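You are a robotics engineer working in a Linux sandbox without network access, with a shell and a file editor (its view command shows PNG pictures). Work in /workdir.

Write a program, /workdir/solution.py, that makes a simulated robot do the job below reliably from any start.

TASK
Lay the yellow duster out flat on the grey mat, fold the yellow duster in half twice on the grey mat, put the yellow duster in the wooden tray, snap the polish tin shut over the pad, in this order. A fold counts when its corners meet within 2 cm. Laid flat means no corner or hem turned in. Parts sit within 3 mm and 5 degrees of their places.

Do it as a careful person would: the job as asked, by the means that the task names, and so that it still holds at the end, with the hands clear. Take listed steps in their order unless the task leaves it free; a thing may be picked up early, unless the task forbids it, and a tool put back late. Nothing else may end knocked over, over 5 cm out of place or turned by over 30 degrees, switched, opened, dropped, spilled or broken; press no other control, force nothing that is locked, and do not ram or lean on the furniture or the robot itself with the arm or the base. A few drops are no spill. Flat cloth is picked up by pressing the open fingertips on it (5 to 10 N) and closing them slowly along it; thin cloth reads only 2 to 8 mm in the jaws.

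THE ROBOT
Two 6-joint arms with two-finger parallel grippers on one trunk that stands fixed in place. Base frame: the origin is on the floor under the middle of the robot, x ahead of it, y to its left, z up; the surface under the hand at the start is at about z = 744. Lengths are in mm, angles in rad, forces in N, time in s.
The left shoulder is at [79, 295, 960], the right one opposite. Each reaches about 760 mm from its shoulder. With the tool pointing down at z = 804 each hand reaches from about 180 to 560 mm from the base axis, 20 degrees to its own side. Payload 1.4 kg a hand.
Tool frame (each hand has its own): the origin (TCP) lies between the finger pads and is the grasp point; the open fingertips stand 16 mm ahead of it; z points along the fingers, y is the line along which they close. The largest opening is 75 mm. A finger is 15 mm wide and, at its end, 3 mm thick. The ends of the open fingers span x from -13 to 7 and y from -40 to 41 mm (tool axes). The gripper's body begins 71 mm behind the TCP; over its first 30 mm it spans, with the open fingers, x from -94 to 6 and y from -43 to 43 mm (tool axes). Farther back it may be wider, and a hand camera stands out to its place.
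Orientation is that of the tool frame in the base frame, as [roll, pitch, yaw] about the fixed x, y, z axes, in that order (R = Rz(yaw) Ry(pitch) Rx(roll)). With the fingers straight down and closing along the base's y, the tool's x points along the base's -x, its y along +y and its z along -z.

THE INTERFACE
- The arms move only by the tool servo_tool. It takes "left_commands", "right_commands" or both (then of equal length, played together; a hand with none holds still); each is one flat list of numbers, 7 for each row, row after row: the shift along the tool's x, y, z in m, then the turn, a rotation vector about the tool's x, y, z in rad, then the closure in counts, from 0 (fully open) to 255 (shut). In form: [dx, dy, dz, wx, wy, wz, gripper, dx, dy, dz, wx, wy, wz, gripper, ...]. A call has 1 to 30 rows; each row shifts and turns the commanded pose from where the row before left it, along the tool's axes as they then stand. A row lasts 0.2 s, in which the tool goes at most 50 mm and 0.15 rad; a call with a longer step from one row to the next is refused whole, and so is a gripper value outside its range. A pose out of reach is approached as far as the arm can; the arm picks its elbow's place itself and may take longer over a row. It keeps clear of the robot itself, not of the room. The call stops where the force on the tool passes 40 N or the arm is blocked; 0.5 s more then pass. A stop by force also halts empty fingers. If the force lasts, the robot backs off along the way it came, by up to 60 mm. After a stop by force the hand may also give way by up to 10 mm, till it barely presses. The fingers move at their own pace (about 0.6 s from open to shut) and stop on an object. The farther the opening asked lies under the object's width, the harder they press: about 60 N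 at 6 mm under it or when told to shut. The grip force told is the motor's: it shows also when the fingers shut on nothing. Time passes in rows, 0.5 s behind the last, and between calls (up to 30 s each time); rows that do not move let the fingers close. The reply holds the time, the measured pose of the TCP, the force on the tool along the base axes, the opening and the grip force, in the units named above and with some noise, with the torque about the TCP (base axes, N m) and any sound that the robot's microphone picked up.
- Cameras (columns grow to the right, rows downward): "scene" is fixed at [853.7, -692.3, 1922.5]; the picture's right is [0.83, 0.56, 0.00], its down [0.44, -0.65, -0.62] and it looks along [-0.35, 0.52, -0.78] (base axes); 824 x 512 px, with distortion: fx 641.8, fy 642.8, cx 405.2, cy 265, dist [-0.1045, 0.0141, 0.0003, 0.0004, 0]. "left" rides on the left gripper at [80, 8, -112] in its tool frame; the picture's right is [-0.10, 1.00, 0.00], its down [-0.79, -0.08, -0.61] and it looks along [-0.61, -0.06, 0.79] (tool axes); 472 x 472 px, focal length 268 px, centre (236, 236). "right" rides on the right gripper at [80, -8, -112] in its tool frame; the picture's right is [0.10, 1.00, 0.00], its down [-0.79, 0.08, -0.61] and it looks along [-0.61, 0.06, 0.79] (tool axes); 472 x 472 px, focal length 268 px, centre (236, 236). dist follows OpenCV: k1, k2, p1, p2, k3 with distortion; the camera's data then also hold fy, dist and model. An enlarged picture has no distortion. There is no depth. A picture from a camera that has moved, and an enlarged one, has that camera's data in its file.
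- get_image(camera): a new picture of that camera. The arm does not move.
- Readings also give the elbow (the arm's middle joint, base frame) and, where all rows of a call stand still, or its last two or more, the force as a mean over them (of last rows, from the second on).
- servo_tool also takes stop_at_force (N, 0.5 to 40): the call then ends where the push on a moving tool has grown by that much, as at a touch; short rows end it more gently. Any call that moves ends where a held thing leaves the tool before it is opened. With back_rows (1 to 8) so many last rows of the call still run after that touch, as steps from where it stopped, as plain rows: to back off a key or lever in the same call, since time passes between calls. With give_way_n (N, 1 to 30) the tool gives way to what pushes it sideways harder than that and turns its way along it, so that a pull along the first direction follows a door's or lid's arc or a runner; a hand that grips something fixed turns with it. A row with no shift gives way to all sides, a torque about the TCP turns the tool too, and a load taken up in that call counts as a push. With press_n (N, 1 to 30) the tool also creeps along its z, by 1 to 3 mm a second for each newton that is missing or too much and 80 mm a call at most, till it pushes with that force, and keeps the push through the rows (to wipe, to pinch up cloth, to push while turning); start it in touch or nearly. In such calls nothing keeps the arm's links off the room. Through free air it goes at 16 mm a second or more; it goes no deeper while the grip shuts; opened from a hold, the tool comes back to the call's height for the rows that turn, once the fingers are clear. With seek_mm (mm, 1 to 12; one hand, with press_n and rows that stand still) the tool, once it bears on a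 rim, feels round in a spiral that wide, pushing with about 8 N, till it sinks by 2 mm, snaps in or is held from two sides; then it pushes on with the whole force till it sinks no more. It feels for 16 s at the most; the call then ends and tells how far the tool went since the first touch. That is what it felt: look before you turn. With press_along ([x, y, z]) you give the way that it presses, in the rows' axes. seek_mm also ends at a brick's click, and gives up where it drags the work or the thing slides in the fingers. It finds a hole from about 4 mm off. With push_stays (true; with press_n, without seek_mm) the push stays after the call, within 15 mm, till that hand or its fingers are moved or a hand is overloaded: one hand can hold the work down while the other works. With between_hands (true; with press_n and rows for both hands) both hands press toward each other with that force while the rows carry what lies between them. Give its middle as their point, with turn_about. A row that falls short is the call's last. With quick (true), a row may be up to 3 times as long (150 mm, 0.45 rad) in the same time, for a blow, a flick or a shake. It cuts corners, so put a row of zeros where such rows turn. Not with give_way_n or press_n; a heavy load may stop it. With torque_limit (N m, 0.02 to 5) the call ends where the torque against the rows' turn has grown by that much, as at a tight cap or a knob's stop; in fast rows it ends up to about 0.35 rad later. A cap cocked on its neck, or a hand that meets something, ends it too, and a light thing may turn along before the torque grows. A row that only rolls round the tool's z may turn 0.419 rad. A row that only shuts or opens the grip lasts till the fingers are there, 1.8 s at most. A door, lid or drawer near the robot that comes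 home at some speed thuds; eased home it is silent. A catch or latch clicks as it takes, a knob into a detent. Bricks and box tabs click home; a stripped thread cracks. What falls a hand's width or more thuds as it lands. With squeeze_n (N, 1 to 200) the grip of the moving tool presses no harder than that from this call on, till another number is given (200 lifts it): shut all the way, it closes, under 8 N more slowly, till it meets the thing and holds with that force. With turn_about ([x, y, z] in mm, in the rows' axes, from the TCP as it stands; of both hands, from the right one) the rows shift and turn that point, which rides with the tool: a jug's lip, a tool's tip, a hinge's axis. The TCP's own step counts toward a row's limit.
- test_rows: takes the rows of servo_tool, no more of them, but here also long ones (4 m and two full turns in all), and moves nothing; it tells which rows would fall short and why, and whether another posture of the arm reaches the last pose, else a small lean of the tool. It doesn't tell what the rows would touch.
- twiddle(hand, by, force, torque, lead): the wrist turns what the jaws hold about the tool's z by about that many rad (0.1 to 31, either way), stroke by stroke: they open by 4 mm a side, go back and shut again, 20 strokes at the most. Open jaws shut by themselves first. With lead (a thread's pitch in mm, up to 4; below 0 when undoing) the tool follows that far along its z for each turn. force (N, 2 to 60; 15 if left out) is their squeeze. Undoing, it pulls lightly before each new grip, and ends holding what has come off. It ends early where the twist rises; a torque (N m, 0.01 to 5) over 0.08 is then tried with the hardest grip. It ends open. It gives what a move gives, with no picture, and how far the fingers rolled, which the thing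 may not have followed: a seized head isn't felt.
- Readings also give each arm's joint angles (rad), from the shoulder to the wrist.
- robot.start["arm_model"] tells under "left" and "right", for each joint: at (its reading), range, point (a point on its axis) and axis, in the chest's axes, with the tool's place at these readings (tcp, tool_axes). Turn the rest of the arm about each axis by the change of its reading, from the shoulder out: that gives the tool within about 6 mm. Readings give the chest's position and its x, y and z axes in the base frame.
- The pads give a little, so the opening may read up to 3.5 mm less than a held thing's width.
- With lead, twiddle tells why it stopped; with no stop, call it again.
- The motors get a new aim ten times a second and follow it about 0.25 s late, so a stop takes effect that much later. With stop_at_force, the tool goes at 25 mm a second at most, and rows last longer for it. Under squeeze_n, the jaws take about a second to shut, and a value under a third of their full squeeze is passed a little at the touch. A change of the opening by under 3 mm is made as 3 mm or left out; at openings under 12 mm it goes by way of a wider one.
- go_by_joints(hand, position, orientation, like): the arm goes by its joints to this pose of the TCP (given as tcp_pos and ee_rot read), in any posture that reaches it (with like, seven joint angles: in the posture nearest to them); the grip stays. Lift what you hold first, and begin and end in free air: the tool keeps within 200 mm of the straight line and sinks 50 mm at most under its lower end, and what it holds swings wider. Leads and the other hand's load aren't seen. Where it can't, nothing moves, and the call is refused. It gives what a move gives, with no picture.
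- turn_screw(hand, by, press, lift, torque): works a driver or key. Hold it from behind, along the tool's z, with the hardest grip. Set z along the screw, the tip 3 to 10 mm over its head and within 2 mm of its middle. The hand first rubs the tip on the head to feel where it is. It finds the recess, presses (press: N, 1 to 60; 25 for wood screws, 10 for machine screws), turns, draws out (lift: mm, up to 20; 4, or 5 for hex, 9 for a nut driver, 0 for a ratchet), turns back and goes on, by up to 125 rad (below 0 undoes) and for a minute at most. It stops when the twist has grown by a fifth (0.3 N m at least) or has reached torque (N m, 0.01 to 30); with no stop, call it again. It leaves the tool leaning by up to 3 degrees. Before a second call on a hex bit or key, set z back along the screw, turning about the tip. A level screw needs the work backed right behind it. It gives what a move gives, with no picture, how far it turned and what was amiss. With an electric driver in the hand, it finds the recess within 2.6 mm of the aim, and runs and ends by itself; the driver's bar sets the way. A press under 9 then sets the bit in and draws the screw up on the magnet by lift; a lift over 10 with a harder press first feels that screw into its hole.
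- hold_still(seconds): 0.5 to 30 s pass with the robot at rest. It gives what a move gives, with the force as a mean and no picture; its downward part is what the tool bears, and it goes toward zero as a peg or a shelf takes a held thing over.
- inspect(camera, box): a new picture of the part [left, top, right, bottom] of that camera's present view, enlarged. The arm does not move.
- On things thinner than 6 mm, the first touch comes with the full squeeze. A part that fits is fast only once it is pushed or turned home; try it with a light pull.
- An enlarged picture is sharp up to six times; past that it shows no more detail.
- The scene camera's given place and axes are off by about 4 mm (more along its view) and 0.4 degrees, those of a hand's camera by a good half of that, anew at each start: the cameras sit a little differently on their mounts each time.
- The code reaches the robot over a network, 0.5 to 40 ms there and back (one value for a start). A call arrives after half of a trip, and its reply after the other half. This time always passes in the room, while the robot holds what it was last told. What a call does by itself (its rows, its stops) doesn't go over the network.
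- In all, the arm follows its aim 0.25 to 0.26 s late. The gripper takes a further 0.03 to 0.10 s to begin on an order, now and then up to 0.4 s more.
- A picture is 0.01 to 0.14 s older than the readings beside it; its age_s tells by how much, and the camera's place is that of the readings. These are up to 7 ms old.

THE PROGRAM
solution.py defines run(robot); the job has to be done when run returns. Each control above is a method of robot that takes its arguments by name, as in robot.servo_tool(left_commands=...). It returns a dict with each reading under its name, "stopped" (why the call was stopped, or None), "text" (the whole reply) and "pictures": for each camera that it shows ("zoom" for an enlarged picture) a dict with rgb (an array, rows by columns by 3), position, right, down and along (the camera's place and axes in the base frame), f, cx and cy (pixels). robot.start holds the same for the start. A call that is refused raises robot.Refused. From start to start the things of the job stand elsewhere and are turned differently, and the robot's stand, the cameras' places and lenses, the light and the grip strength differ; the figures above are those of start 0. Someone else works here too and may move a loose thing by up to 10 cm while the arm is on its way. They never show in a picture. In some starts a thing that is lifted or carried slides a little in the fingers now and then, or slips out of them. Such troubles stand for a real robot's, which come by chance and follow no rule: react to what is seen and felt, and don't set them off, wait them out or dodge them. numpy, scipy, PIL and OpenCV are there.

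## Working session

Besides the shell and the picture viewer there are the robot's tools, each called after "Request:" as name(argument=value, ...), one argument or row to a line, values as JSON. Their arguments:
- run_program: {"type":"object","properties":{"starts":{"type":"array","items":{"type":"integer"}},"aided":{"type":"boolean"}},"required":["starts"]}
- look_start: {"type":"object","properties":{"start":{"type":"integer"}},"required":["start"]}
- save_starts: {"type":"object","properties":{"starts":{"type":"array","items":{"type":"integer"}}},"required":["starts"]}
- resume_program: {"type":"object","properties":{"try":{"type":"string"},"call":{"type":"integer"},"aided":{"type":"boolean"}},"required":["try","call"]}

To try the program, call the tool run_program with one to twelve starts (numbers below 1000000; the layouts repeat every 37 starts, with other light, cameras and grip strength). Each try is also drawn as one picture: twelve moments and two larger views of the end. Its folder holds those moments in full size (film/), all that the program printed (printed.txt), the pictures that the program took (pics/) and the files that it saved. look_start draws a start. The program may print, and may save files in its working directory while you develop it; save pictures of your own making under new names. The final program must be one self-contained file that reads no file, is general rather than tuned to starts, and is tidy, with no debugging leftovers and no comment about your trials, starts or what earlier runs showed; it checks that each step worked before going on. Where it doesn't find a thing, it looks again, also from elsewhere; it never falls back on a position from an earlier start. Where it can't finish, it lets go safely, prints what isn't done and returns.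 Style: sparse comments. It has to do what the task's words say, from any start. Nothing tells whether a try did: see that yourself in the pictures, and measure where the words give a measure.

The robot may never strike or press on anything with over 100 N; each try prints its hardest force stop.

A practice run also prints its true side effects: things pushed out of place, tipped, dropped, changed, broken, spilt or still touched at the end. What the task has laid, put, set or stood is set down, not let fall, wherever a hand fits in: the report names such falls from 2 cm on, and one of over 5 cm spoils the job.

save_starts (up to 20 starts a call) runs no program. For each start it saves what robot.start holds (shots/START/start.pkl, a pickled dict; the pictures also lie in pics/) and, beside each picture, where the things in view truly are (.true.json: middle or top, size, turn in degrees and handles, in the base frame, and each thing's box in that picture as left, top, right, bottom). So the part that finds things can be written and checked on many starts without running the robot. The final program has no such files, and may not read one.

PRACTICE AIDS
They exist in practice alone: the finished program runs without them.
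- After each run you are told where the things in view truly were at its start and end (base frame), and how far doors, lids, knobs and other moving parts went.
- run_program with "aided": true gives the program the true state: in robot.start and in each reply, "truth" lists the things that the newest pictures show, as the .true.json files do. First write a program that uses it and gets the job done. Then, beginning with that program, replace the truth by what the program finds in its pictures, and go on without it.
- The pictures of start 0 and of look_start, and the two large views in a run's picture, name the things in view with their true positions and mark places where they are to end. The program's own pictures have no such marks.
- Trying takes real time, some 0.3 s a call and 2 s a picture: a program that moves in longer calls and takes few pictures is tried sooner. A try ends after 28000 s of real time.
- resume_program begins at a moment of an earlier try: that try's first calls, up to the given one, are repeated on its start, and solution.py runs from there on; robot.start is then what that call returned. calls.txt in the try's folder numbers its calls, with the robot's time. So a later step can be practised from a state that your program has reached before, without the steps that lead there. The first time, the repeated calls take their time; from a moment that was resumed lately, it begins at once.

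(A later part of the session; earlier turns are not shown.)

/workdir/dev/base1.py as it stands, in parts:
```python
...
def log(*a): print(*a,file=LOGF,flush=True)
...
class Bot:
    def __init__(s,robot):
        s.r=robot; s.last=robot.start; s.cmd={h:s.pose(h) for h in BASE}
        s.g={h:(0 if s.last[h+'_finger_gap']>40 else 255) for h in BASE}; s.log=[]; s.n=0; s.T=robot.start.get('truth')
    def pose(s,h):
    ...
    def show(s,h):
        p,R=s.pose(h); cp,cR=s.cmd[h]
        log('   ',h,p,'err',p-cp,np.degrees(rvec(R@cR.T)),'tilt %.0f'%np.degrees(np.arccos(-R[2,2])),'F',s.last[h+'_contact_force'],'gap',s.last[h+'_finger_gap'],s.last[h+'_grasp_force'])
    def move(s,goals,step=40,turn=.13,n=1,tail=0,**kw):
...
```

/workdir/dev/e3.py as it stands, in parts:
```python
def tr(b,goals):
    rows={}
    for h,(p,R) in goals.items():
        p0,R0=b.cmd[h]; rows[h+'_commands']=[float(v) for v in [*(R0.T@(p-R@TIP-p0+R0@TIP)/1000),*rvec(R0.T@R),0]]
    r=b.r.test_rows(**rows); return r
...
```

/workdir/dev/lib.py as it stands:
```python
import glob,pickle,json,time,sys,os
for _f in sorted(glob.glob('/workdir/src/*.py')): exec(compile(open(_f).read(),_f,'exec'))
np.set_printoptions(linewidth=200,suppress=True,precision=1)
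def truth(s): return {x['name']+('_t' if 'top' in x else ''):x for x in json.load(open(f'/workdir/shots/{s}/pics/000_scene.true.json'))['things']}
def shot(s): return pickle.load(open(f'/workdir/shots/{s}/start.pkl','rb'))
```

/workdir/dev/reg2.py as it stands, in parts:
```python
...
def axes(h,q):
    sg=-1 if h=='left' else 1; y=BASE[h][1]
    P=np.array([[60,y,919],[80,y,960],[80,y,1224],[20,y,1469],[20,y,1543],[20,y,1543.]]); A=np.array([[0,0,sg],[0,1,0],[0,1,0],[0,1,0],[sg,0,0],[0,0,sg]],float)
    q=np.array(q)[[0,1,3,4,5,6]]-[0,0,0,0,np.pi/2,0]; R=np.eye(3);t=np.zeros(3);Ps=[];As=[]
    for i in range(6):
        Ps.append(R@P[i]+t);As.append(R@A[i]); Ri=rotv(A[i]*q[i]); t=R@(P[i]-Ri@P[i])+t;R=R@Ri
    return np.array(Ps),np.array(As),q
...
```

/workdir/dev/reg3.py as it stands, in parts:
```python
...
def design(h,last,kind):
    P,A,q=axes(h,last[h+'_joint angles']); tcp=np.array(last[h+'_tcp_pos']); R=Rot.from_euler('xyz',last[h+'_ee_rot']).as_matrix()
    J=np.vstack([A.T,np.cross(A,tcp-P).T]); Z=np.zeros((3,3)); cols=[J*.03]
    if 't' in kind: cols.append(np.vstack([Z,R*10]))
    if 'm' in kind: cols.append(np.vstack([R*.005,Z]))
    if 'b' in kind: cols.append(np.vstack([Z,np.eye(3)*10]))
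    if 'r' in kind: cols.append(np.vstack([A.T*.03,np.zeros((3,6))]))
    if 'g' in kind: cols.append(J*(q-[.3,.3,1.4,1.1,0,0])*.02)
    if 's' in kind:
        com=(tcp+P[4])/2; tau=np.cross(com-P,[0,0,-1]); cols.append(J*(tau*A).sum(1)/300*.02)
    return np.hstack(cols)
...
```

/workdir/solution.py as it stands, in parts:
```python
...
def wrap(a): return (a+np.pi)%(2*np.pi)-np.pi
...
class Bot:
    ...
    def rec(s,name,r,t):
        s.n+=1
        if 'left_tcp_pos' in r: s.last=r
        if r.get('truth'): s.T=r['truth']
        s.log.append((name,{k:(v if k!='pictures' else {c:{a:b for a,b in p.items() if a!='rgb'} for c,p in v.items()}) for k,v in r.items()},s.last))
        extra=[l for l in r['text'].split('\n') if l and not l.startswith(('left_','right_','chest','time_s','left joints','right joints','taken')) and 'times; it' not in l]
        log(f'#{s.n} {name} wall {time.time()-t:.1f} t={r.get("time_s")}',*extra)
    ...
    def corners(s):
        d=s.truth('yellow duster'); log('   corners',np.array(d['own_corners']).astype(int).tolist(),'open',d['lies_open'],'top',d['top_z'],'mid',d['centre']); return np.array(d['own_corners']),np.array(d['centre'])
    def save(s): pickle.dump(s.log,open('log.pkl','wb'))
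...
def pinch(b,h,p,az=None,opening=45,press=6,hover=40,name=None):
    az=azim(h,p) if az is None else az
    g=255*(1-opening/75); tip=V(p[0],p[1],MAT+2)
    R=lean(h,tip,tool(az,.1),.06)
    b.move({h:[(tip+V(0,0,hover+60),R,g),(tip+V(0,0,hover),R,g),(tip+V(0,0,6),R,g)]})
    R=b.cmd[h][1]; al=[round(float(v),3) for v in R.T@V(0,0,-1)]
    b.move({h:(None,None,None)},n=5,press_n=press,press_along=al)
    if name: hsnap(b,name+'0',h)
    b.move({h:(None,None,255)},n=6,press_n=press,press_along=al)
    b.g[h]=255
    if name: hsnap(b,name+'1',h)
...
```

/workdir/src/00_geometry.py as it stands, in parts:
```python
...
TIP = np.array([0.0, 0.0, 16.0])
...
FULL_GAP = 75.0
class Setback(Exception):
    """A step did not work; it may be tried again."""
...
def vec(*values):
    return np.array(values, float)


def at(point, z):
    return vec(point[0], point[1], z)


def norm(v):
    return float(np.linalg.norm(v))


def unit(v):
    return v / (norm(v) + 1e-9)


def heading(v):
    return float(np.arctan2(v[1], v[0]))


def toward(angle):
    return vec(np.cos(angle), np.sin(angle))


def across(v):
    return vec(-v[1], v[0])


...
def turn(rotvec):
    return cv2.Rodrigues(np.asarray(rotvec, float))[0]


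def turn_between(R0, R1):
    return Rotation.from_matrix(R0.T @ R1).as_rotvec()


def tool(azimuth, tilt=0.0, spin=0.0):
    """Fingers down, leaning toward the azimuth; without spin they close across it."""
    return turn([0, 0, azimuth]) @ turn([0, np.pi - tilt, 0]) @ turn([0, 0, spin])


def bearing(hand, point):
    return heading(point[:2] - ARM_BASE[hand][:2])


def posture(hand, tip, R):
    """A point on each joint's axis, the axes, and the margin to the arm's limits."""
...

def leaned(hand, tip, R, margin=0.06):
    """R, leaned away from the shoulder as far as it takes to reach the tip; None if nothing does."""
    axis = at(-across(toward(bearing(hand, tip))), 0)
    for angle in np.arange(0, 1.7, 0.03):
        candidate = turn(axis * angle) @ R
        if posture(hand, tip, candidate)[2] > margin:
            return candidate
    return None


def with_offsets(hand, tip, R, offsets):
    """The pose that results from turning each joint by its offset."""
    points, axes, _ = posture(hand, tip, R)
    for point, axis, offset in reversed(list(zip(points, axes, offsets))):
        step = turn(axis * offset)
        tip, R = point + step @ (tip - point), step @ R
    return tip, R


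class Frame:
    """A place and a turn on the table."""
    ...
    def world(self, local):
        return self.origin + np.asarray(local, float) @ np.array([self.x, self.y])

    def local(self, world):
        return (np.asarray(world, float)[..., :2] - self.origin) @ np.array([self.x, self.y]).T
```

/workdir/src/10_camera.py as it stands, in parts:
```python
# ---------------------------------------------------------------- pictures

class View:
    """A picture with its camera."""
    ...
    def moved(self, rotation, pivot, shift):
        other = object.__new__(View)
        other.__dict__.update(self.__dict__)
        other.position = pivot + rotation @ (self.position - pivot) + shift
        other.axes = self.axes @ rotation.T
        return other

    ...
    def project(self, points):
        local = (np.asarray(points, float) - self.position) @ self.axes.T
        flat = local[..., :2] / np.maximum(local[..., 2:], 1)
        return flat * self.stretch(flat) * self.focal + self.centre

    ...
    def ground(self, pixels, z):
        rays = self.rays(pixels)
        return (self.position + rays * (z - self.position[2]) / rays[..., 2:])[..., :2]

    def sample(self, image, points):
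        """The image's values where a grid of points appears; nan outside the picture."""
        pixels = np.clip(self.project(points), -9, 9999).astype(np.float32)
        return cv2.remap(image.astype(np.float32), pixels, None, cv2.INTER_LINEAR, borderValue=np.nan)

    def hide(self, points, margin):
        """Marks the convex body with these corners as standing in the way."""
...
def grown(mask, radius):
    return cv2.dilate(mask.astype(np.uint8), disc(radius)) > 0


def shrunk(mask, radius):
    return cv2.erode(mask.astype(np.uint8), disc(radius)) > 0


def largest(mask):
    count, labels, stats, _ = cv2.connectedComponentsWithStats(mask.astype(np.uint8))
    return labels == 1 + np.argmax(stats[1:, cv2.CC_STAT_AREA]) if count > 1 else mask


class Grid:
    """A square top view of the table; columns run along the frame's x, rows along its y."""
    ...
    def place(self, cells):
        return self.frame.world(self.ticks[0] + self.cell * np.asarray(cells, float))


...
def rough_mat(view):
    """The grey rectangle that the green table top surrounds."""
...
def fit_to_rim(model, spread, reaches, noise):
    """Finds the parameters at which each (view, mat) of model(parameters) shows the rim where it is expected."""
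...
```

```bash
cd /workdir && cat > src/20_rig.py <<'EOF'
# ---------------------------------------------------------------- the robot

def box(xs, ys, zs):
    return np.array(list(itertools.product(xs, ys, zs)), float)


def closure(gap):
    return 255 * (1 - gap / FULL_GAP)


SHUT, OPEN = 255.0, 0.0
TRUNK_PLATE = box((-30, 175), (-410, 410), (805, 860))
HAND_BODY = box((-100, 10), (-66, 66), (-62, -200))
HAND_CAMERA = box((0, 105), (-32, 32), (-92, -150))
FINGER = np.vstack([box((-14, 8), (-1, 5), (18,)), box((-50, 8), (-1, 28), (-62,))])
EYE = vec(80, 0, -112)
SIGHT = unit(vec(-0.24, 0, 0.97))


class Rig:
    """The robot, with its readings corrected by what the cameras showed."""

    def __init__(self, robot):
        self.robot, self.state = robot, robot.start
        self.errors = {hand: np.zeros(15) for hand in HANDS}
        self.scene_error = np.zeros(6)
        self.scene = View(robot.start['pictures'].get('scene') or self.picture('scene'))
        self.grip = {hand: SHUT if self.state[hand + '_grasp_force'] > 5 else closure(self.gap(hand))
                     for hand in HANDS}

    def gap(self, hand):
        return float(np.clip(self.state[hand + '_finger_gap'], 0, FULL_GAP))

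    def force(self, hand):
        return np.array(self.state[hand + '_contact_force'], float)

    def reading(self, hand):
        R = Rotation.from_euler('xyz', self.state[hand + '_ee_rot']).as_matrix()
        return self.state[hand + '_tcp_pos'] + R @ TIP, R

    def pose(self, hand):
        tip, R = with_offsets(hand, *self.reading(hand), self.errors[hand][:6])
        return tip + self.errors[hand][6:9], R

    def tip(self, hand):
        return self.pose(hand)[0]

    def as_read(self, hand, tip, R):
        return with_offsets(hand, tip - self.errors[hand][6:9], R, -self.errors[hand][:6])

    def reaches(self, hand, tip, R, margin=0.05):
        eye = tip + R @ (EYE - TIP)
        if eye[0] < 208 and eye[2] < 895 or posture(hand, tip, R)[2] < 0:
            return False
        return posture(hand, *self.as_read(hand, tip, R))[2] > margin

    def leaned(self, hand, tip, R, margin=0.05):
        """R, leaned away from the shoulder as far as it takes to reach the tip."""
        axis = at(-across(toward(bearing(hand, tip))), 0)
        for angle in np.arange(0, 1.7, 0.025):
            if self.reaches(hand, tip, turn(axis * angle) @ R, margin):
                return turn(axis * angle) @ R
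        return R

    def course(self, goals, step, rows):
        """For each hand the (tip, R, grip) that lead through its goals in short steps."""
        paths = {hand: [(*self.pose(hand), self.grip[hand])] for hand in goals}
        for stage in range(max(map(len, goals.values()))):
            legs, count = {}, rows
            for hand, path in paths.items():
                goal = goals[hand][stage] if stage < len(goals[hand]) else (None, None, None)
                tip, R, grip = (old if new is None else new for old, new in zip(path[-1], goal))
                moves = goal[0] is not None or goal[1] is not None
                spin = turn_between(path[-1][1], self.leaned(hand, tip, R) if moves else R)
                legs[hand] = (*path[-1], tip - path[-1][0], spin, grip - path[-1][2], moves)
                count = max(count, int(np.ceil(norm(tip - path[-1][0]) / step)), int(np.ceil(norm(spin) / 0.13)))
            for hand, (tip, R, grip, shift, spin, squeeze, moves) in legs.items():
                for share in np.arange(1, count + 1) / count:
                    there, turned = tip + shift * share, R @ turn(spin * share)
                    paths[hand].append((there, self.leaned(hand, there, turned, 0.02) if moves else turned,
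                                        grip + squeeze * share))
        return paths

    def move(self, goals, step=42, rows=1, rest=0, **options):
        """Takes each hand through its (tip, R, grip) goals; None keeps a part as it is."""
        goals = {hand: goal if isinstance(goal, list) else [goal] for hand, goal in goals.items()}
        paths = self.course(goals, step, rows)
        read = [[(*self.as_read(hand, tip, R), grip) for tip, R, grip in path] for hand, path in paths.items()]
        commands = []
        for before, after in itertools.pairwise(zip(*read)):
            legs = [(R0, tip1 - R1 @ TIP - tip0 + R0 @ TIP, turn_between(R0, R1), np.clip(grip, 0, 255))
                    for (tip0, R0, _), (tip1, R1, grip) in zip(before, after)]
            parts = max(1, *(int(np.ceil(max(norm(shift) / 49, norm(spin) / 0.148))) for _, shift, spin, _ in legs))
            for part in range(parts):
                commands.append([[*(shift @ R @ turn(spin * part / parts) / parts / 1000), *(spin / parts), grip]
                                 for R, shift, spin, grip in legs])
        commands += [[[0] * 6 + row[6:] for row in commands[-1]]] * rest
        for first in range(0, len(commands), 30):
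            batch = np.round(commands[first:first + 30], 6)
            self.state = self.robot.servo_tool(
                **{hand + '_commands': batch[:, i].ravel().tolist() for i, hand in enumerate(goals)}, **options)
            self.grip.update(zip(goals, batch[-1, :, 6]))
            if self.state['stopped']:
                break
        return self.state['stopped']

    def go(self, goals, **options):
        """A move through free air; it has to arrive."""
        for _ in range(3):
            if not self.move(goals, **options):
                return
            goals = {hand: self.remaining(hand, goal) for hand, goal in goals.items()}
        raise Setback('the arm was stopped on its way')

    def remaining(self, hand, goal):
        if not isinstance(goal, list):
            return goal
        placed = [i for i, (tip, _, _) in enumerate(goal) if tip is not None]
        return goal[min(placed, key=lambda i: norm(goal[i][0] - self.tip(hand)), default=0):]

    def settle(self, goals, within=1.5):
        for _ in range(3):
            if all(norm(self.tip(hand) - goal[0]) < within for hand, goal in goals.items()):
                break
            self.move(goals)

    def picture(self, camera, window=None):
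        if window is None:
            return self.robot.get_image(camera=camera)['pictures'][camera]
        return self.robot.inspect(camera=camera, box=[int(v) for v in window])['pictures']['zoom']

    def corrected(self, view, hand, reading, errors):
        tip, R = with_offsets(hand, *reading, errors[:6])
        view = view.moved(turn(reading[1] @ errors[9:12]), view.position, reading[1] @ errors[12:])
        return view.moved(R @ reading[1].T, reading[0], tip + errors[6:9] - reading[0])

    def look(self, camera, window=None):
        view = View(self.picture(camera, window))
        if camera == 'scene':
            view = view.moved(turn(self.scene_error[:3]), view.position, self.scene_error[3:])
        else:
            view = self.corrected(view, camera, self.reading(camera), self.errors[camera])
        return self.masked(view, camera)

    def masked(self, view, camera):
        """Marks where the robot itself stands in the picture."""
        scale = view.focal[0] / 268
        view.hide(TRUNK_PLATE, 4 * scale)
        for hand in HANDS:
            tip, R = self.pose(hand)
            parts = [(FINGER + [0, self.gap(hand) / 2, 0]) * [1, side, 1] for side in (-1, 1)] + [HAND_BODY]
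            for part in parts + [HAND_CAMERA] * (hand != camera):
                view.hide(tip + (part - TIP) @ R.T, scale * (7 if hand == camera else 2))
            if hand != camera:
                cube = box(*[(-50, 50)] * 3)
                for ends in itertools.pairwise(posture(hand, tip, R)[0][:5]):
                    view.hide(np.vstack([end + cube for end in ends]), 1)
        return view

    def zoom_on(self, points):
        """The scene camera's picture of these points."""
        pixels = self.scene.project(points)
        size = self.scene.rgb.shape[1::-1]
        low, high = np.clip(pixels.min(0), 0, np.subtract(size, 60)), np.clip(pixels.max(0), 60, size)
        return self.look('scene', [*low, *np.maximum(high, low + 60)])

    def viewpoint(self, hand, target, height, azimuth=None):
        """A pose from which the hand's camera, this high above the target, sees it clear of the fingers."""
        azimuth = bearing(hand, target) if azimuth is None else azimuth
        for tilt in np.arange(-0.2, 1.0, 0.05):
            R = tool(azimuth, tilt)
            sight = R @ SIGHT
            tip = target + sight * height / sight[2] - R @ (EYE - TIP)
            if self.reaches(hand, tip, R, 0.08):
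                break
        return tip, R


EOF
python3 - <<'EOF'
s=open('/workdir/src/00_geometry.py').read()
i=s.index('def leaned'); j=s.index('def with_offsets')
open('/workdir/src/00_geometry.py','w').write(s[:i]+s[j:])
EOF
cat > dev/t3.py <<'EOF'
exec(open('/workdir/dev/lib.py').read())
class R0: pass
SP=vec(*[.03]*6,*[6]*3,*[.004]*3,*[2]*3)
for s in (2,3,11):
    d=f'runs/008_start{s}'; L=pickle.load(open(d+'/log.pkl','rb')); cnt={'left':0,'right':0}
    mat=Frame(truth(s)['grey mat_t']['top'],0); rb=R0(); rb.start=shot(s); rig=Rig(rb); D={'left':[],'right':[]}
    for name,r,last in L:
        if not name.startswith('img'): continue
        h=name[4:]; p=dict(r['pictures'][h]); p['rgb']=cv2.imread(f'{d}/{h}{cnt[h]:02d}.png')[:,:,::-1]; cnt[h]+=1
        rig.state=last; D[h].append((rig.masked(View(p),h),rig.reading(h)))
    for h in HANDS:
        def fit(I):
            return fit_to_rim(lambda x:[(rig.corrected(D[h][i][0],h,D[h][i][1],x),mat) for i in I],SP,(36,16,6,3),.7)
        t=time.time(); X,n=fit(range(14)); print(s,h,'all',np.degrees(X[:6]),X[6:9],np.degrees(X[9:12]),X[12:],n,round(time.time()-t,1))
        for I in (range(0,4),range(4,8),range(8,12)):
            x,n=fit(I); E=[]
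            for v,rd in D[h]:
                a,b=rig.corrected(v,h,rd,x),rig.corrected(v,h,rd,X); E.append([*(a.position-b.position),np.degrees(norm(turn_between(a.axes.T,b.axes.T))),norm(a.ground([236,330],744)-b.ground([236,330],744))])
            print('    ',n,np.sqrt((np.array(E)**2).mean(0)))
    if s==3:
        ims=[]
        for h in HANDS:
            for v,_ in D[h][:4]:
                im=v.rgb[...,::-1].copy(); im[v.hidden]=im[v.hidden]//2+np.uint8([0,0,90]); ims.append(im)
        cv2.imwrite('view/a.jpg',np.vstack([np.hstack(ims[:4]),np.hstack(ims[4:])]))
EOF
python3 dev/t3.py
```

```text
2 left all [-0.8  1.1 -0.5  1.3 -1.6  0.4] [ 4.8  1.3 -0.2] [ 0.1  0.1 -0. ] [ 3.   1.6 -3.2] 837 7.3
     285 [  2.2   1.4   0.7   0.2 467.9]
     277 [  1.5   2.6   2.    0.2 255.4]
     266 [  1.    0.8   0.6   0.2 484.3]
2 right all [ 0.1  0.3 -0.4  3.5  1.1 -0.9] [15.7  1.8 -7.3] [ 0.3  0.1 -0.1] [ 1.1  1.9 -5.4] 703 11.4
     207 [ 3.4  2.9  1.7  0.6 27.7]
     244 [ 2.2  1.6  1.5  0.5 58.7]
     289 [ 3.3  2.1  1.5  0.3 77.8]
3 left all [-0.4  0.7 -0.5 -1.4 -0.1 -5.6] [-1.1 10.1  1.4] [ 0.1  0.1 -0. ] [ 3.1 -3.1 -2.7] 711 8.7
     273 [   5.     2.5    0.5    0.5 7200.4]
     232 [   2.4    1.7    2.5    0.4 5361. ]
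     206 [    1.5     1.6     2.2     0.3 28068.3]
3 right all [ 0.1  0.1 -0.  -0.6 -0.3 -3.6] [ 1.3  0.4 -2. ] [ 0.4 -0.3 -0.2] [ 0.9  3.2 -1.6] 784 9.4
     227 [ 1.8  1.5  1.2  0.5 87.9]
     206 [ 3.2  5.4  3.2  0.6 18.8]
     259 [ 1.4  2.2  1.6  0.3 15.6]
11 left all [ 0.   0.8 -0.4 -3.7  0.8 -3.6] [-9.9 10.7  2.8] [-0.2 -0.  -0. ] [ 1.  -1.3 -3.1] 686 8.4
     235 [   5.8    0.7    5.4    0.6 2691.4]
     218 [   1.2    1.5    2.2    0.4 2581.5]
     254 [  0.9   0.6   1.    0.1 145.8]
11 right all [-0.7  0.4  0.1  0.8 -2.   0.1] [ 7.4 -4.8  0. ] [ 0.5 -0.2 -0.1] [ 1.7  2.8 -3.9] 622 9.1
     195 [   2.7    2.2    2.4    0.7 5792.8]
     235 [  2.1   2.4   1.9   0.4 874.1]
     229 [  1.3   2.1   0.9   0.2 902.7]
```

View /workdir/view/a.jpg

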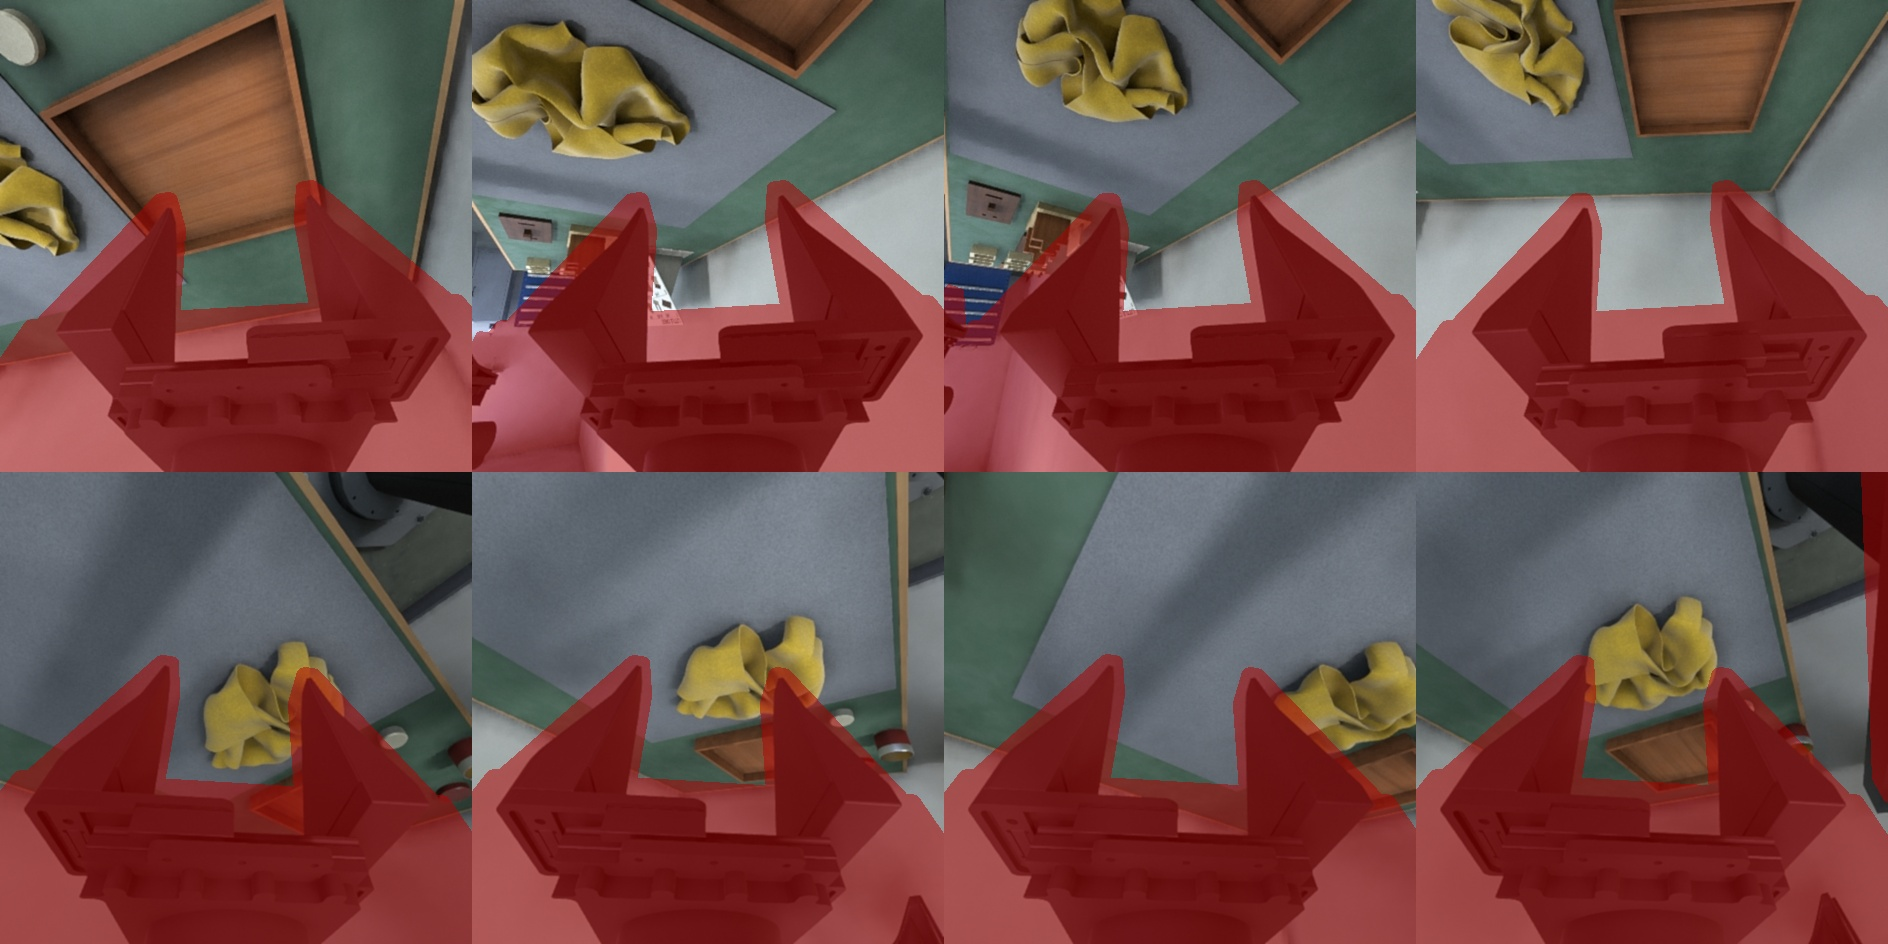

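```bash
cd /workdir && cat > dev/t4.py <<'EOF'
exec(open('/workdir/dev/lib.py').read())
class R0: pass
for s in (2,3,11):
    d=f'runs/008_start{s}'; L=pickle.load(open(d+'/log.pkl','rb')); cnt={'left':0,'right':0}
    mat=Frame(truth(s)['grey mat_t']['top'],0); rb=R0(); rb.start=shot(s); rig=Rig(rb); D={'left':[],'right':[]}
    for name,r,last in L:
        if not name.startswith('img'): continue
        h=name[4:]; p=dict(r['pictures'][h]); p['rgb']=cv2.imread(f'{d}/{h}{cnt[h]:02d}.png')[:,:,::-1]; cnt[h]+=1
        rig.state=last; D[h].append((rig.masked(View(p),h),rig.reading(h)))
    for h in HANDS:
      for kind in (0,1):
        SP=vec(*[.03]*6,*[6]*3,*[.004]*3,*[2]*3,.03*kind+1e-9,3*(1-kind)+1e-9)
        def model(x):
            global MAT_HALF
            MAT_HALF=vec(240,250)+x[16]
            o=[]
            for v,rd in D[h]:
                w=rig.corrected(v,h,rd,x[:15]); w.focal=w.focal*(1+x[15]); o.append((w,mat))
            return o
        X,n=fit_to_rim(model,SP,(36,12,4),.7); print(s,h,np.degrees(X[:6]),X[6:9],np.degrees(X[9:12]),X[12:15],'f%',round(X[15]*100,2),'half',round(X[16],1),n,v.focal if 0 else '')
EOF
python3 dev/t4.py
```

```text
2 left [-0.8  1.2 -0.6  1.4 -1.6  0.4] [ 5.6  0.6 -0.4] [ 0.1  0.1 -0. ] [ 2.9  1.6 -3.1] f% 0.0 half -0.6 836 
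2 left [-0.8  1.1 -0.5  1.3 -1.6  0.4] [4.8 1.4 0.1] [ 0.1  0.1 -0. ] [ 3.3  1.6 -3.2] f% 0.11 half 0.0 842 
2 right [ 0.1  0.3 -0.3  3.4  1.1 -0.9] [15.2  1.3 -6.6] [ 0.3  0.1 -0.1] [ 1.2  1.8 -5.4] f% 0.0 half 0.5 711 
2 right [ 0.   0.3 -0.2  3.4  1.1 -1. ] [15.9  1.8 -6.8] [ 0.3  0.2 -0.1] [-0.3  1.9 -3.8] f% -0.74 half 0.0 699 
3 left [-0.5  0.8 -0.6 -1.3 -0.2 -5.7] [0.1 7.6 0.1] [ 0.1  0.1 -0. ] [ 2.9 -2.3 -2.8] f% 0.0 half -1.4 713 
3 left [-0.4  0.7 -0.4 -1.5 -0.1 -5.6] [-0.9 10.1  1.5] [ 0.1  0.1 -0. ] [ 2.7 -3.3 -2.3] f% -0.2 half 0.0 708 
3 right [ 0.1  0.1  0.2 -0.9 -0.3 -3.6] [ 0.2 -0.3  1.6] [ 0.3 -0.2 -0.1] [ 1.2  2.9 -1.4] f% 0.0 half 1.7 791 
3 right [ 0.1  0.1  0.1 -0.7 -0.3 -3.6] [ 1.2  0.4 -1.7] [ 0.4 -0.3 -0.1] [-0.4  3.1  0. ] f% -0.61 half 0.0 785 
11 left [ 0.   0.8 -0.4 -3.7  0.9 -3.6] [-10.2  11.1   3.1] [-0.2  0.  -0. ] [ 0.9 -1.3 -3. ] f% 0.0 half 0.2 687 
11 left [ 0.   0.8 -0.2 -3.9  0.9 -3.6] [-9.8 10.9  3.2] [-0.2 -0.  -0. ] [-0.2 -1.8 -2.1] f% -0.44 half 0.0 696 
11 right [-0.6  0.1  0.7  0.3 -2.   0.3] [ 7.4 -7.   3.8] [ 0.5 -0.1 -0.1] [ 3.1  3.3 -4. ] f% 0.0 half 2.2 639 
11 right [-0.6  0.2  0.3  0.7 -2.   0.2] [ 6.9 -5.2 -1. ] [ 0.5 -0.1 -0.1] [-1.   2.8 -0.6] f% -1.4 half 0.0 655 
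```

```bash
cd /workdir && cat > src/30_outline.py <<'EOF'
# ---------------------------------------------------------------- the duster's outline

def filled(mask):
    contours, _ = cv2.findContours(mask.astype(np.uint8), cv2.RETR_EXTERNAL, cv2.CHAIN_APPROX_NONE)
    return cv2.drawContours(np.zeros(mask.shape, np.uint8), contours, -1, 1, cv2.FILLED) > 0


class Outline:
    """Where the duster lies: yellow in some view and bare table in none."""

    CELL = 2

    def __init__(self, frame, views, z=MAT_Z + 2):
        self.grid, self.views = Grid(frame, 560, self.CELL), views
        level = self.grid.level(z)
        yellow = np.zeros(level.shape[:2], bool)
        self.bare = yellow.copy()
        for view in views:
            cloth = filled(view.yellow())
            yellow |= view.sample(cloth, level) > 0.5
            self.bare |= view.sample(~cloth & ~view.hidden, level) > 0.5
        self.mask = filled(largest(grown(shrunk(yellow & ~self.bare, 1), 1)))
        self.area = self.mask.sum() * self.CELL ** 2
        if self.area < 2500:
            raise Setback('the duster is not in sight')
        contour = max(cv2.findContours(self.mask.astype(np.uint8), cv2.RETR_EXTERNAL, cv2.CHAIN_APPROX_NONE)[0],
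                      key=len)[:, 0]
        self.rim = self.grid.place(contour)
        self.sure = grown(self.bare, 3)[contour[:, 1], contour[:, 0]]
        self.points = self.grid.points[self.mask]
        self.centre = self.points.mean(0)

    def inward(self, point, radius=45):
        """The direction in which the cloth lies from a point of its rim."""
        near = self.points[np.linalg.norm(self.points - point, axis=1) < radius]
        return unit(near.mean(0) - point) if len(near) else unit(self.centre - point)

    def wedge(self, point, radius=45):
        """The angle that the cloth fills around a point."""
        return 2 * (np.linalg.norm(self.points - point, axis=1) < radius).sum() * self.CELL ** 2 / radius ** 2

    def best(self, score):
        return self.rim[np.argmax(np.where(self.sure, score, score - 1e4))]


EOF
cat > src/40_job.py <<'EOF'
# ---------------------------------------------------------------- the job

ARM_SPREAD = vec(*[0.03] * 6, *[6] * 3, *[0.004] * 3, *[2] * 3)
PINCH_GAP = 44


class Bench:
    """The robot at the table: finding its way about, looking and pinching."""

    def __init__(self, robot):
        self.rig = Rig(robot)
        self.mat = self.work = None
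        self.posts = {}

    def find_mat(self):
        rig = self.rig
        for attempt in range(3):
            view = rig.masked(View(rig.picture('scene')), 'scene')
            rough = rough_mat(view)

            def model(x):
                return [(view.moved(turn(x[:3]), view.position, x[3:6]), Frame(rough.origin + x[6:8], rough.yaw + x[8]))]

            fit, support = fit_to_rim(model, vec(*[0.005] * 3, *[4] * 3, 30, 30, 0.1), (14, 6, 3), 0.5)
            if support >= 25:
                rig.scene_error, self.mat = fit[:6], model(fit)[0][1]
                break
            rig.go({hand: (vec(260, side * 380, 1000 + 60 * attempt), tool(0, 0.2), OPEN)
                    for hand, side in zip(HANDS, (1, -1))})
        else:
            raise Setback('the grey mat is not in sight')
        corner = self.mat.world(MAT_HALF * [-1, 1] + [14, -22])
        self.work = Frame((max(corner[0], 295), min(corner[1], 60)), self.mat.yaw)

    def spot(self, x, y, z=0):
        """A point given from where the flat duster's near left corner belongs."""
        return at(self.work.world((x, y)), MAT_Z + z)

    def calibrate(self):
        """Learns how each arm's readings are off, from several views of the mat's edges."""
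        rig = self.rig
        tours = {LEFT: [(170, 200, 300, 0.4), (-20, 250, 240, -0.3), (60, 330, 380, 0.2), (100, 150, 400, -0.3)],
                 RIGHT: [(170, -190, 300, -0.3), (-80, -220, 240, 0.4), (130, 130, 330, 0.0), (60, -150, 420, 0.2)]}
        seen = {hand: [] for hand in HANDS}
        for stops in zip(*tours.values()):
            goals = {}
            for hand, (x, y, height, swing) in zip(tours, stops):
                target = at(self.mat.world((x, y)), MAT_Z)
                goals[hand] = (*rig.viewpoint(hand, target, height, bearing(hand, target) + swing), OPEN)
            rig.move(goals, rest=1)
            for hand in HANDS:
                seen[hand].append((rig.masked(View(rig.picture(hand)), hand), rig.reading(hand)))
        for hand in HANDS:
            def model(x):
                return [(rig.corrected(view, hand, reading, x), self.mat) for view, reading in seen[hand]]

            errors, support = fit_to_rim(model, ARM_SPREAD, (36, 16, 6, 3), 0.7)
            note('calibrated', hand, np.degrees(errors[:6]), errors[6:9], np.degrees(errors[9:12]), errors[12:], support)
            if support < 80:
                raise Setback("the mat's edges are not in sight")
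            rig.errors[hand] = errors

    def post(self, hand, x=170, y=None):
        """The pose from which a hand overlooks its half of the duster."""
        target = self.spot(x, (-70 if hand == LEFT else -290) if y is None else y)
        return (*self.rig.viewpoint(hand, target, 420, bearing(hand, target) / 2), OPEN)

    def scene_view(self):
        corners = self.mat.world(box((-300, 300), (-290, 370), (0,))[:, :2])
        return self.rig.zoom_on([at(corner, MAT_Z) for corner in corners])

    def survey(self, hands=HANDS):
        self.rig.go({hand: self.post(hand) for hand in hands}, rest=1)
        return self.outline(hands)

    def outline(self, hands):
        result = Outline(self.mat, [self.scene_view()] + [self.rig.look(hand) for hand in hands])
        show(self, result)
        return result

    def grasp_pose(self, hand, point, closing, play=0.6):
        """The pose for a pinch with both fingertips on the mat, closing about along the given direction."""
        rig, tip = self.rig, at(point, MAT_Z)
        square = heading(closing) + np.pi / 2
        options = [(square + flip + swing, tilt, abs(swing) + 1.5 * abs(tilt - 0.1)
                    + 0.25 * abs(wrap(square + flip + swing - bearing(hand, tip))))
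                   for flip in (0, np.pi) for swing in np.linspace(-play, play, 9) for tilt in np.arange(-0.3, 0.66, 0.05)]
        for azimuth, tilt, _ in sorted(options, key=lambda option: option[2]):
            R = tool(azimuth, tilt)
            if rig.reaches(hand, tip, R) and rig.reaches(hand, tip + 70 * UP, R, 0.02):
                return R
        return None

    def hover(self, aims, height=75):
        """Brings each hand over its (point, closing direction)."""
        goals = {}
        for hand, (point, closing) in aims.items():
            R = self.grasp_pose(hand, point, closing)
            if R is None:
                raise Setback(f'the duster is out of the {hand} arm\'s reach')
            over = at(point, MAT_Z + height)
            lead = at(point, max(over[2], min(over[2] + 60, self.rig.tip(hand)[2])))
            goals[hand] = [(lead, R, OPEN), (over, R, OPEN)]
        self.rig.go(goals, rest=1)

    def pinch(self, aims, gap=PINCH_GAP, press=6):
        """Presses the open fingertips on the cloth and closes them along it."""
        rig = self.rig
        poses = {hand: self.grasp_pose(hand, *aim) for hand, aim in aims.items()}
        if any(R is None for R in poses.values()):
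            raise Setback('the duster is out of reach')
        for height in (35, 7):
            rig.move({hand: (at(aims[hand][0], MAT_Z + height), R, closure(gap)) for hand, R in poses.items()}, step=25)
        for hand in aims:
            down = [round(float(v), 3) for v in -UP @ rig.pose(hand)[1]]
            rig.move({hand: (None, None, None)}, rows=5, press_n=press, press_along=down)
            note('pressed', hand, rig.tip(hand), 'aim', aims[hand][0])
            rig.move({hand: (None, None, SHUT)}, rows=6, press_n=press, press_along=down)
            if rig.grip[hand] < SHUT or rig.gap(hand) > 12:
                rig.move({hand: (None, None, SHUT)})
            note('pinched', hand, rig.tip(hand), 'gap', rig.gap(hand))

    def holds(self, hand):
        return self.rig.grip[hand] > 250 and self.rig.gap(hand) > 0.4

    def pick(self, hand, choose, outline):
        """Pinches where choose(outline) tells, after a close look."""
        aim = choose(outline)
        for _ in range(4):
            self.hover({hand: aim})
            before, aim = aim, choose(self.outline([hand]))
            if norm(aim[0] - before[0]) < 45:
                break
        self.pinch({hand: aim})
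        return self.holds(hand)

    def let_go(self, hands, away=None):
        rig = self.rig
        rig.move({hand: (None, None, closure(50)) for hand in hands}, rows=3)
        rig.move({hand: (rig.tip(hand) + 100 * UP + (0 if away is None else away[hand]), None, None) for hand in hands})


EOF
cat > dev/debug.py <<'EOF'
# ---- dev hooks
import time as _t, pickle as _p
np.set_printoptions(linewidth=220,suppress=True,precision=1)
_LOG=open('log.txt','w'); _S={'n':0,'truth':None,'img':0,'t0':_t.time(),'time':0}
def note(*a): print(*[round(x,2) if isinstance(x,float) else x for x in a],file=_LOG,flush=True)
class Spy:
    def __init__(s,r): s.r=r; s.start=r.start; s.Refused=r.Refused; _S['truth']=r.start.get('truth')
    def __getattr__(s,name):
        f=getattr(s.r,name)
        def call(**k):
            t=_t.time(); r=f(**k); _S['n']+=1
            if r.get('truth'): _S['truth']=r['truth']
            if 'time_s' in r:
                _S['time']=r['time_s']
                extra=[l for l in r['text'].split('\n') if l and not l.startswith(('left_','right_','chest','time_s','left joints','right joints','taken'))]
                hs=[h for h in HANDS if h+'_commands' in k] or [k.get('hand','left')]
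                note(f"  #{_S['n']} {name} t={r['time_s']} w={_t.time()-_S['t0']:.0f}",len(k.get(hs[0]+'_commands',[]))//7,{a:b for a,b in k.items() if 'commands' not in a and a!='press_along'} or '',*[f"{h[0]}{np.round(r[h+'_tcp_pos']).astype(int).tolist()} F{np.round(r[h+'_contact_force']).astype(int).tolist()} g{r[h+'_finger_gap']}" for h in hs],*extra)
            return r
        return call
def true(name):
    return next((x for x in (_S['truth'] or []) if x['name']==name and 'centre' in x),None)
def show(bench,o,marks=(),tag=''):
    g=Grid(Frame(bench.mat.world((0,40)),bench.mat.yaw+np.pi/2),350,1.4); L=g.level(MAT_Z+2)[::-1,:][::1,::-1][:, :]
    L=g.level(MAT_Z+2)[:,::-1]
    def px(p):
        q=(g.frame.local(p)-g.ticks[0])/g.cell; return (int(round(len(g.ticks)-1-q[0])),int(round(q[1])))
    im=np.zeros(L.shape,np.float32); done=np.zeros(L.shape[:2],bool)
    for v in o.views[::-1]:
        c=np.dstack([v.sample(v.rgb[...,i],L) for i in (2,1,0)]); ok=(v.sample(~v.hidden|v.yellow(),L)>.5)&~done
        im[ok]=c[ok]; done|=ok
    im=np.ascontiguousarray(np.clip(np.nan_to_num(im)*1.3,0,255).astype(np.uint8))
    for p,s in zip(o.rim,o.sure): cv2.circle(im,px(p),0,(0,255,0) if s else (0,0,255))
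    d=true('yellow duster'); _S['img']+=1; s=f"{_S['img']} #{_S['n']} t={_S['time']:.0f} A={o.area/SIDE**2:.2f}"
    if d:
        for i,c in enumerate(d['own_corners']):
            cv2.circle(im,px(c),3,(255,0,255),-1); cv2.putText(im,f'{i}:{c[2]-744:.0f}',px(c),0,.45,(255,255,255),1)
        note('VIEW',s,'corners',np.array(d['own_corners']).astype(int).tolist(),'open',d['lies_open'],'top',d['top_z']); s+=f" open={d['lies_open']}"
    else: note('VIEW',s)
    for h in HANDS: cv2.drawMarker(im,px(bench.rig.tip(h)),(255,255,0),cv2.MARKER_CROSS,10,1)
    for m in marks: cv2.drawMarker(im,px(m),(0,0,255),cv2.MARKER_TILTED_CROSS,10,1)
    cv2.putText(im,s+' '+tag,(4,im.shape[0]-8),0,.55,(255,255,255),1)
    cv2.imwrite(f"v{_S['img']:02d}.jpg",im)
def snap(b,name,hand=None):
    rig=b.rig; _S['img']+=1
    if hand: v=rig.look(hand)
    else:
        P=[rig.tip(h)+d for h in HANDS if b.holds(h) for d in (vec(0,0,60),vec(0,0,-100))]+[b.spot(x,y) for x in (-20,380) for y in (20,-400)]
        v=rig.zoom_on(P)
    cv2.imwrite(f"v{_S['img']:02d}.jpg",cv2.putText(v.rgb[...,::-1].copy(),name,(4,40),0,.7,(255,255,255),1))
    d=true('yellow duster')
    if d: note('SNAP',_S['img'],name,'corners',np.array(d['own_corners']).astype(int).tolist(),'open',d['lies_open'],'top',d['top_z'],*[rig.tip(h) for h in HANDS])
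def run(robot):
    import traceback
    try: main(Spy(robot))
    except Exception: note(traceback.format_exc()); print(traceback.format_exc()[-600:])
EOF
cat > dev/build.sh <<'EOF'
#!/bin/sh
cd /workdir; cat src/*.py dev/debug.py $1 > solution.py; python3 -m py_compile solution.py
EOF
chmod +x dev/build.sh
cat > dev/x1.py <<'EOF'
def main(robot):
    b=Bench(robot); rig=b.rig; b.find_mat(); b.calibrate(); W=b.work
    o=b.survey()
    def first(o):
        p=o.best(o.rim@unit(-W.y-0.0*W.x)); d=o.inward(p); return p+14*d,across(d)
    def side(o):
        tip=o.best(o.rim@W.y); r=np.linalg.norm(o.rim-tip,axis=1)
        p=o.best(-abs(r-100)+.1*(o.rim-tip)@-W.x); d=o.inward(p,30); return p+12*d,across(d)
    def tipA(o):
        p=o.best(np.linalg.norm(o.rim-rig.tip(RIGHT)[:2],axis=1)); d=o.inward(p); return p+20*d,across(d)
    choose=first
    for k in range(4):
        rig.go({LEFT:(vec(330,330,1000),tool(0,.2),OPEN)})
        if not b.pick(RIGHT,choose,o):
            b.let_go([RIGHT]); o=b.survey(); continue
        t=rig.tip(RIGHT); R=rig.pose(RIGHT)[1]
        top=b.spot(190,-10,515); end=b.spot(110,-450,35)
        rig.go({RIGHT:[(t+150*UP,R,None),(at((t+top)/2,1130),tool(bearing(RIGHT,top),.6),None),(top,tool(bearing(RIGHT,top),1.0),None)]},rest=2)
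        snap(b,'hang')
        rig.go({RIGHT:(end,tool(bearing(RIGHT,end)+.5,.1),None)},step=35)
        rig.go({LEFT:b.post(LEFT,150,-90)},rest=1); o=b.outline([LEFT])
        ell=np.linalg.norm(o.rim-rig.tip(RIGHT)[:2],axis=1).max(); note('kite',ell,rig.gap(RIGHT))
        if b.holds(RIGHT) and ell>1.03*SIDE: break
        b.let_go([RIGHT]); o=b.survey(); choose=side
    if not b.pick(LEFT,tipA,o): return
    D=norm(rig.tip(LEFT)-rig.tip(RIGHT)); note('dist',D)
    rig.go({h:(rig.tip(h)+100*UP,None,None) for h in HANDS})
    D0=D-30
    hi={LEFT:b.spot(270,0,350),RIGHT:b.spot(270,-D0,350)}
    rig.go({h:(hi[h],tool(bearing(h,hi[h]),.7),None) for h in HANDS},rest=1)
    snap(b,'two')
    for k in range(5):
        rig.move({RIGHT:(rig.tip(RIGHT)-at(W.y,0)*15,None,None)},rest=2); note('stretch',norm(rig.tip(LEFT)-rig.tip(RIGHT)),rig.force(LEFT),rig.force(RIGHT))
        if rig.force(RIGHT)[1]>12 and rig.force(LEFT)[1]<-8: break
    snap(b,'taut'); D=min(norm(rig.tip(LEFT)-rig.tip(RIGHT))-8,450)
    lo={LEFT:b.spot(10,0,20),RIGHT:b.spot(10,-D,20)}
    rig.go({h:(lo[h],tool(bearing(h,lo[h])/2,.1),None) for h in HANDS},step=35)
    b.let_go([RIGHT]); o=b.survey([RIGHT])
    def far(o):
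        p=o.best(o.rim@W.x); d=o.inward(p); return p+20*d,across(d)
    if not b.pick(RIGHT,far,o): return
    rig.go({h:(rig.tip(h)+100*UP,None,None) for h in HANDS})
    hi={LEFT:b.spot(280,-10,380),RIGHT:b.spot(280,-310,380)}
    rig.go({h:(hi[h],tool(bearing(h,hi[h]),.7),None) for h in HANDS},rest=1)
    snap(b,'two')
    for k in range(5):
        rig.move({RIGHT:(rig.tip(RIGHT)-at(W.y,0)*12,None,None)},rest=2); note('stretch',norm(rig.tip(LEFT)-rig.tip(RIGHT)),rig.force(LEFT),rig.force(RIGHT))
        if rig.force(RIGHT)[1]>12 and rig.force(LEFT)[1]<-8: break
    snap(b,'taut'); D=norm(rig.tip(LEFT)-rig.tip(RIGHT))-8
    lo={LEFT:b.spot(10,-10,12),RIGHT:b.spot(10,-10-D,12)}
    rig.go({h:(lo[h],tool(bearing(h,lo[h])/2,.1),None) for h in HANDS},step=35)
    b.let_go(HANDS); b.survey(); snap(b,'end')
EOF
dev/build.sh dev/x1.py
```

```text
(no output)
```

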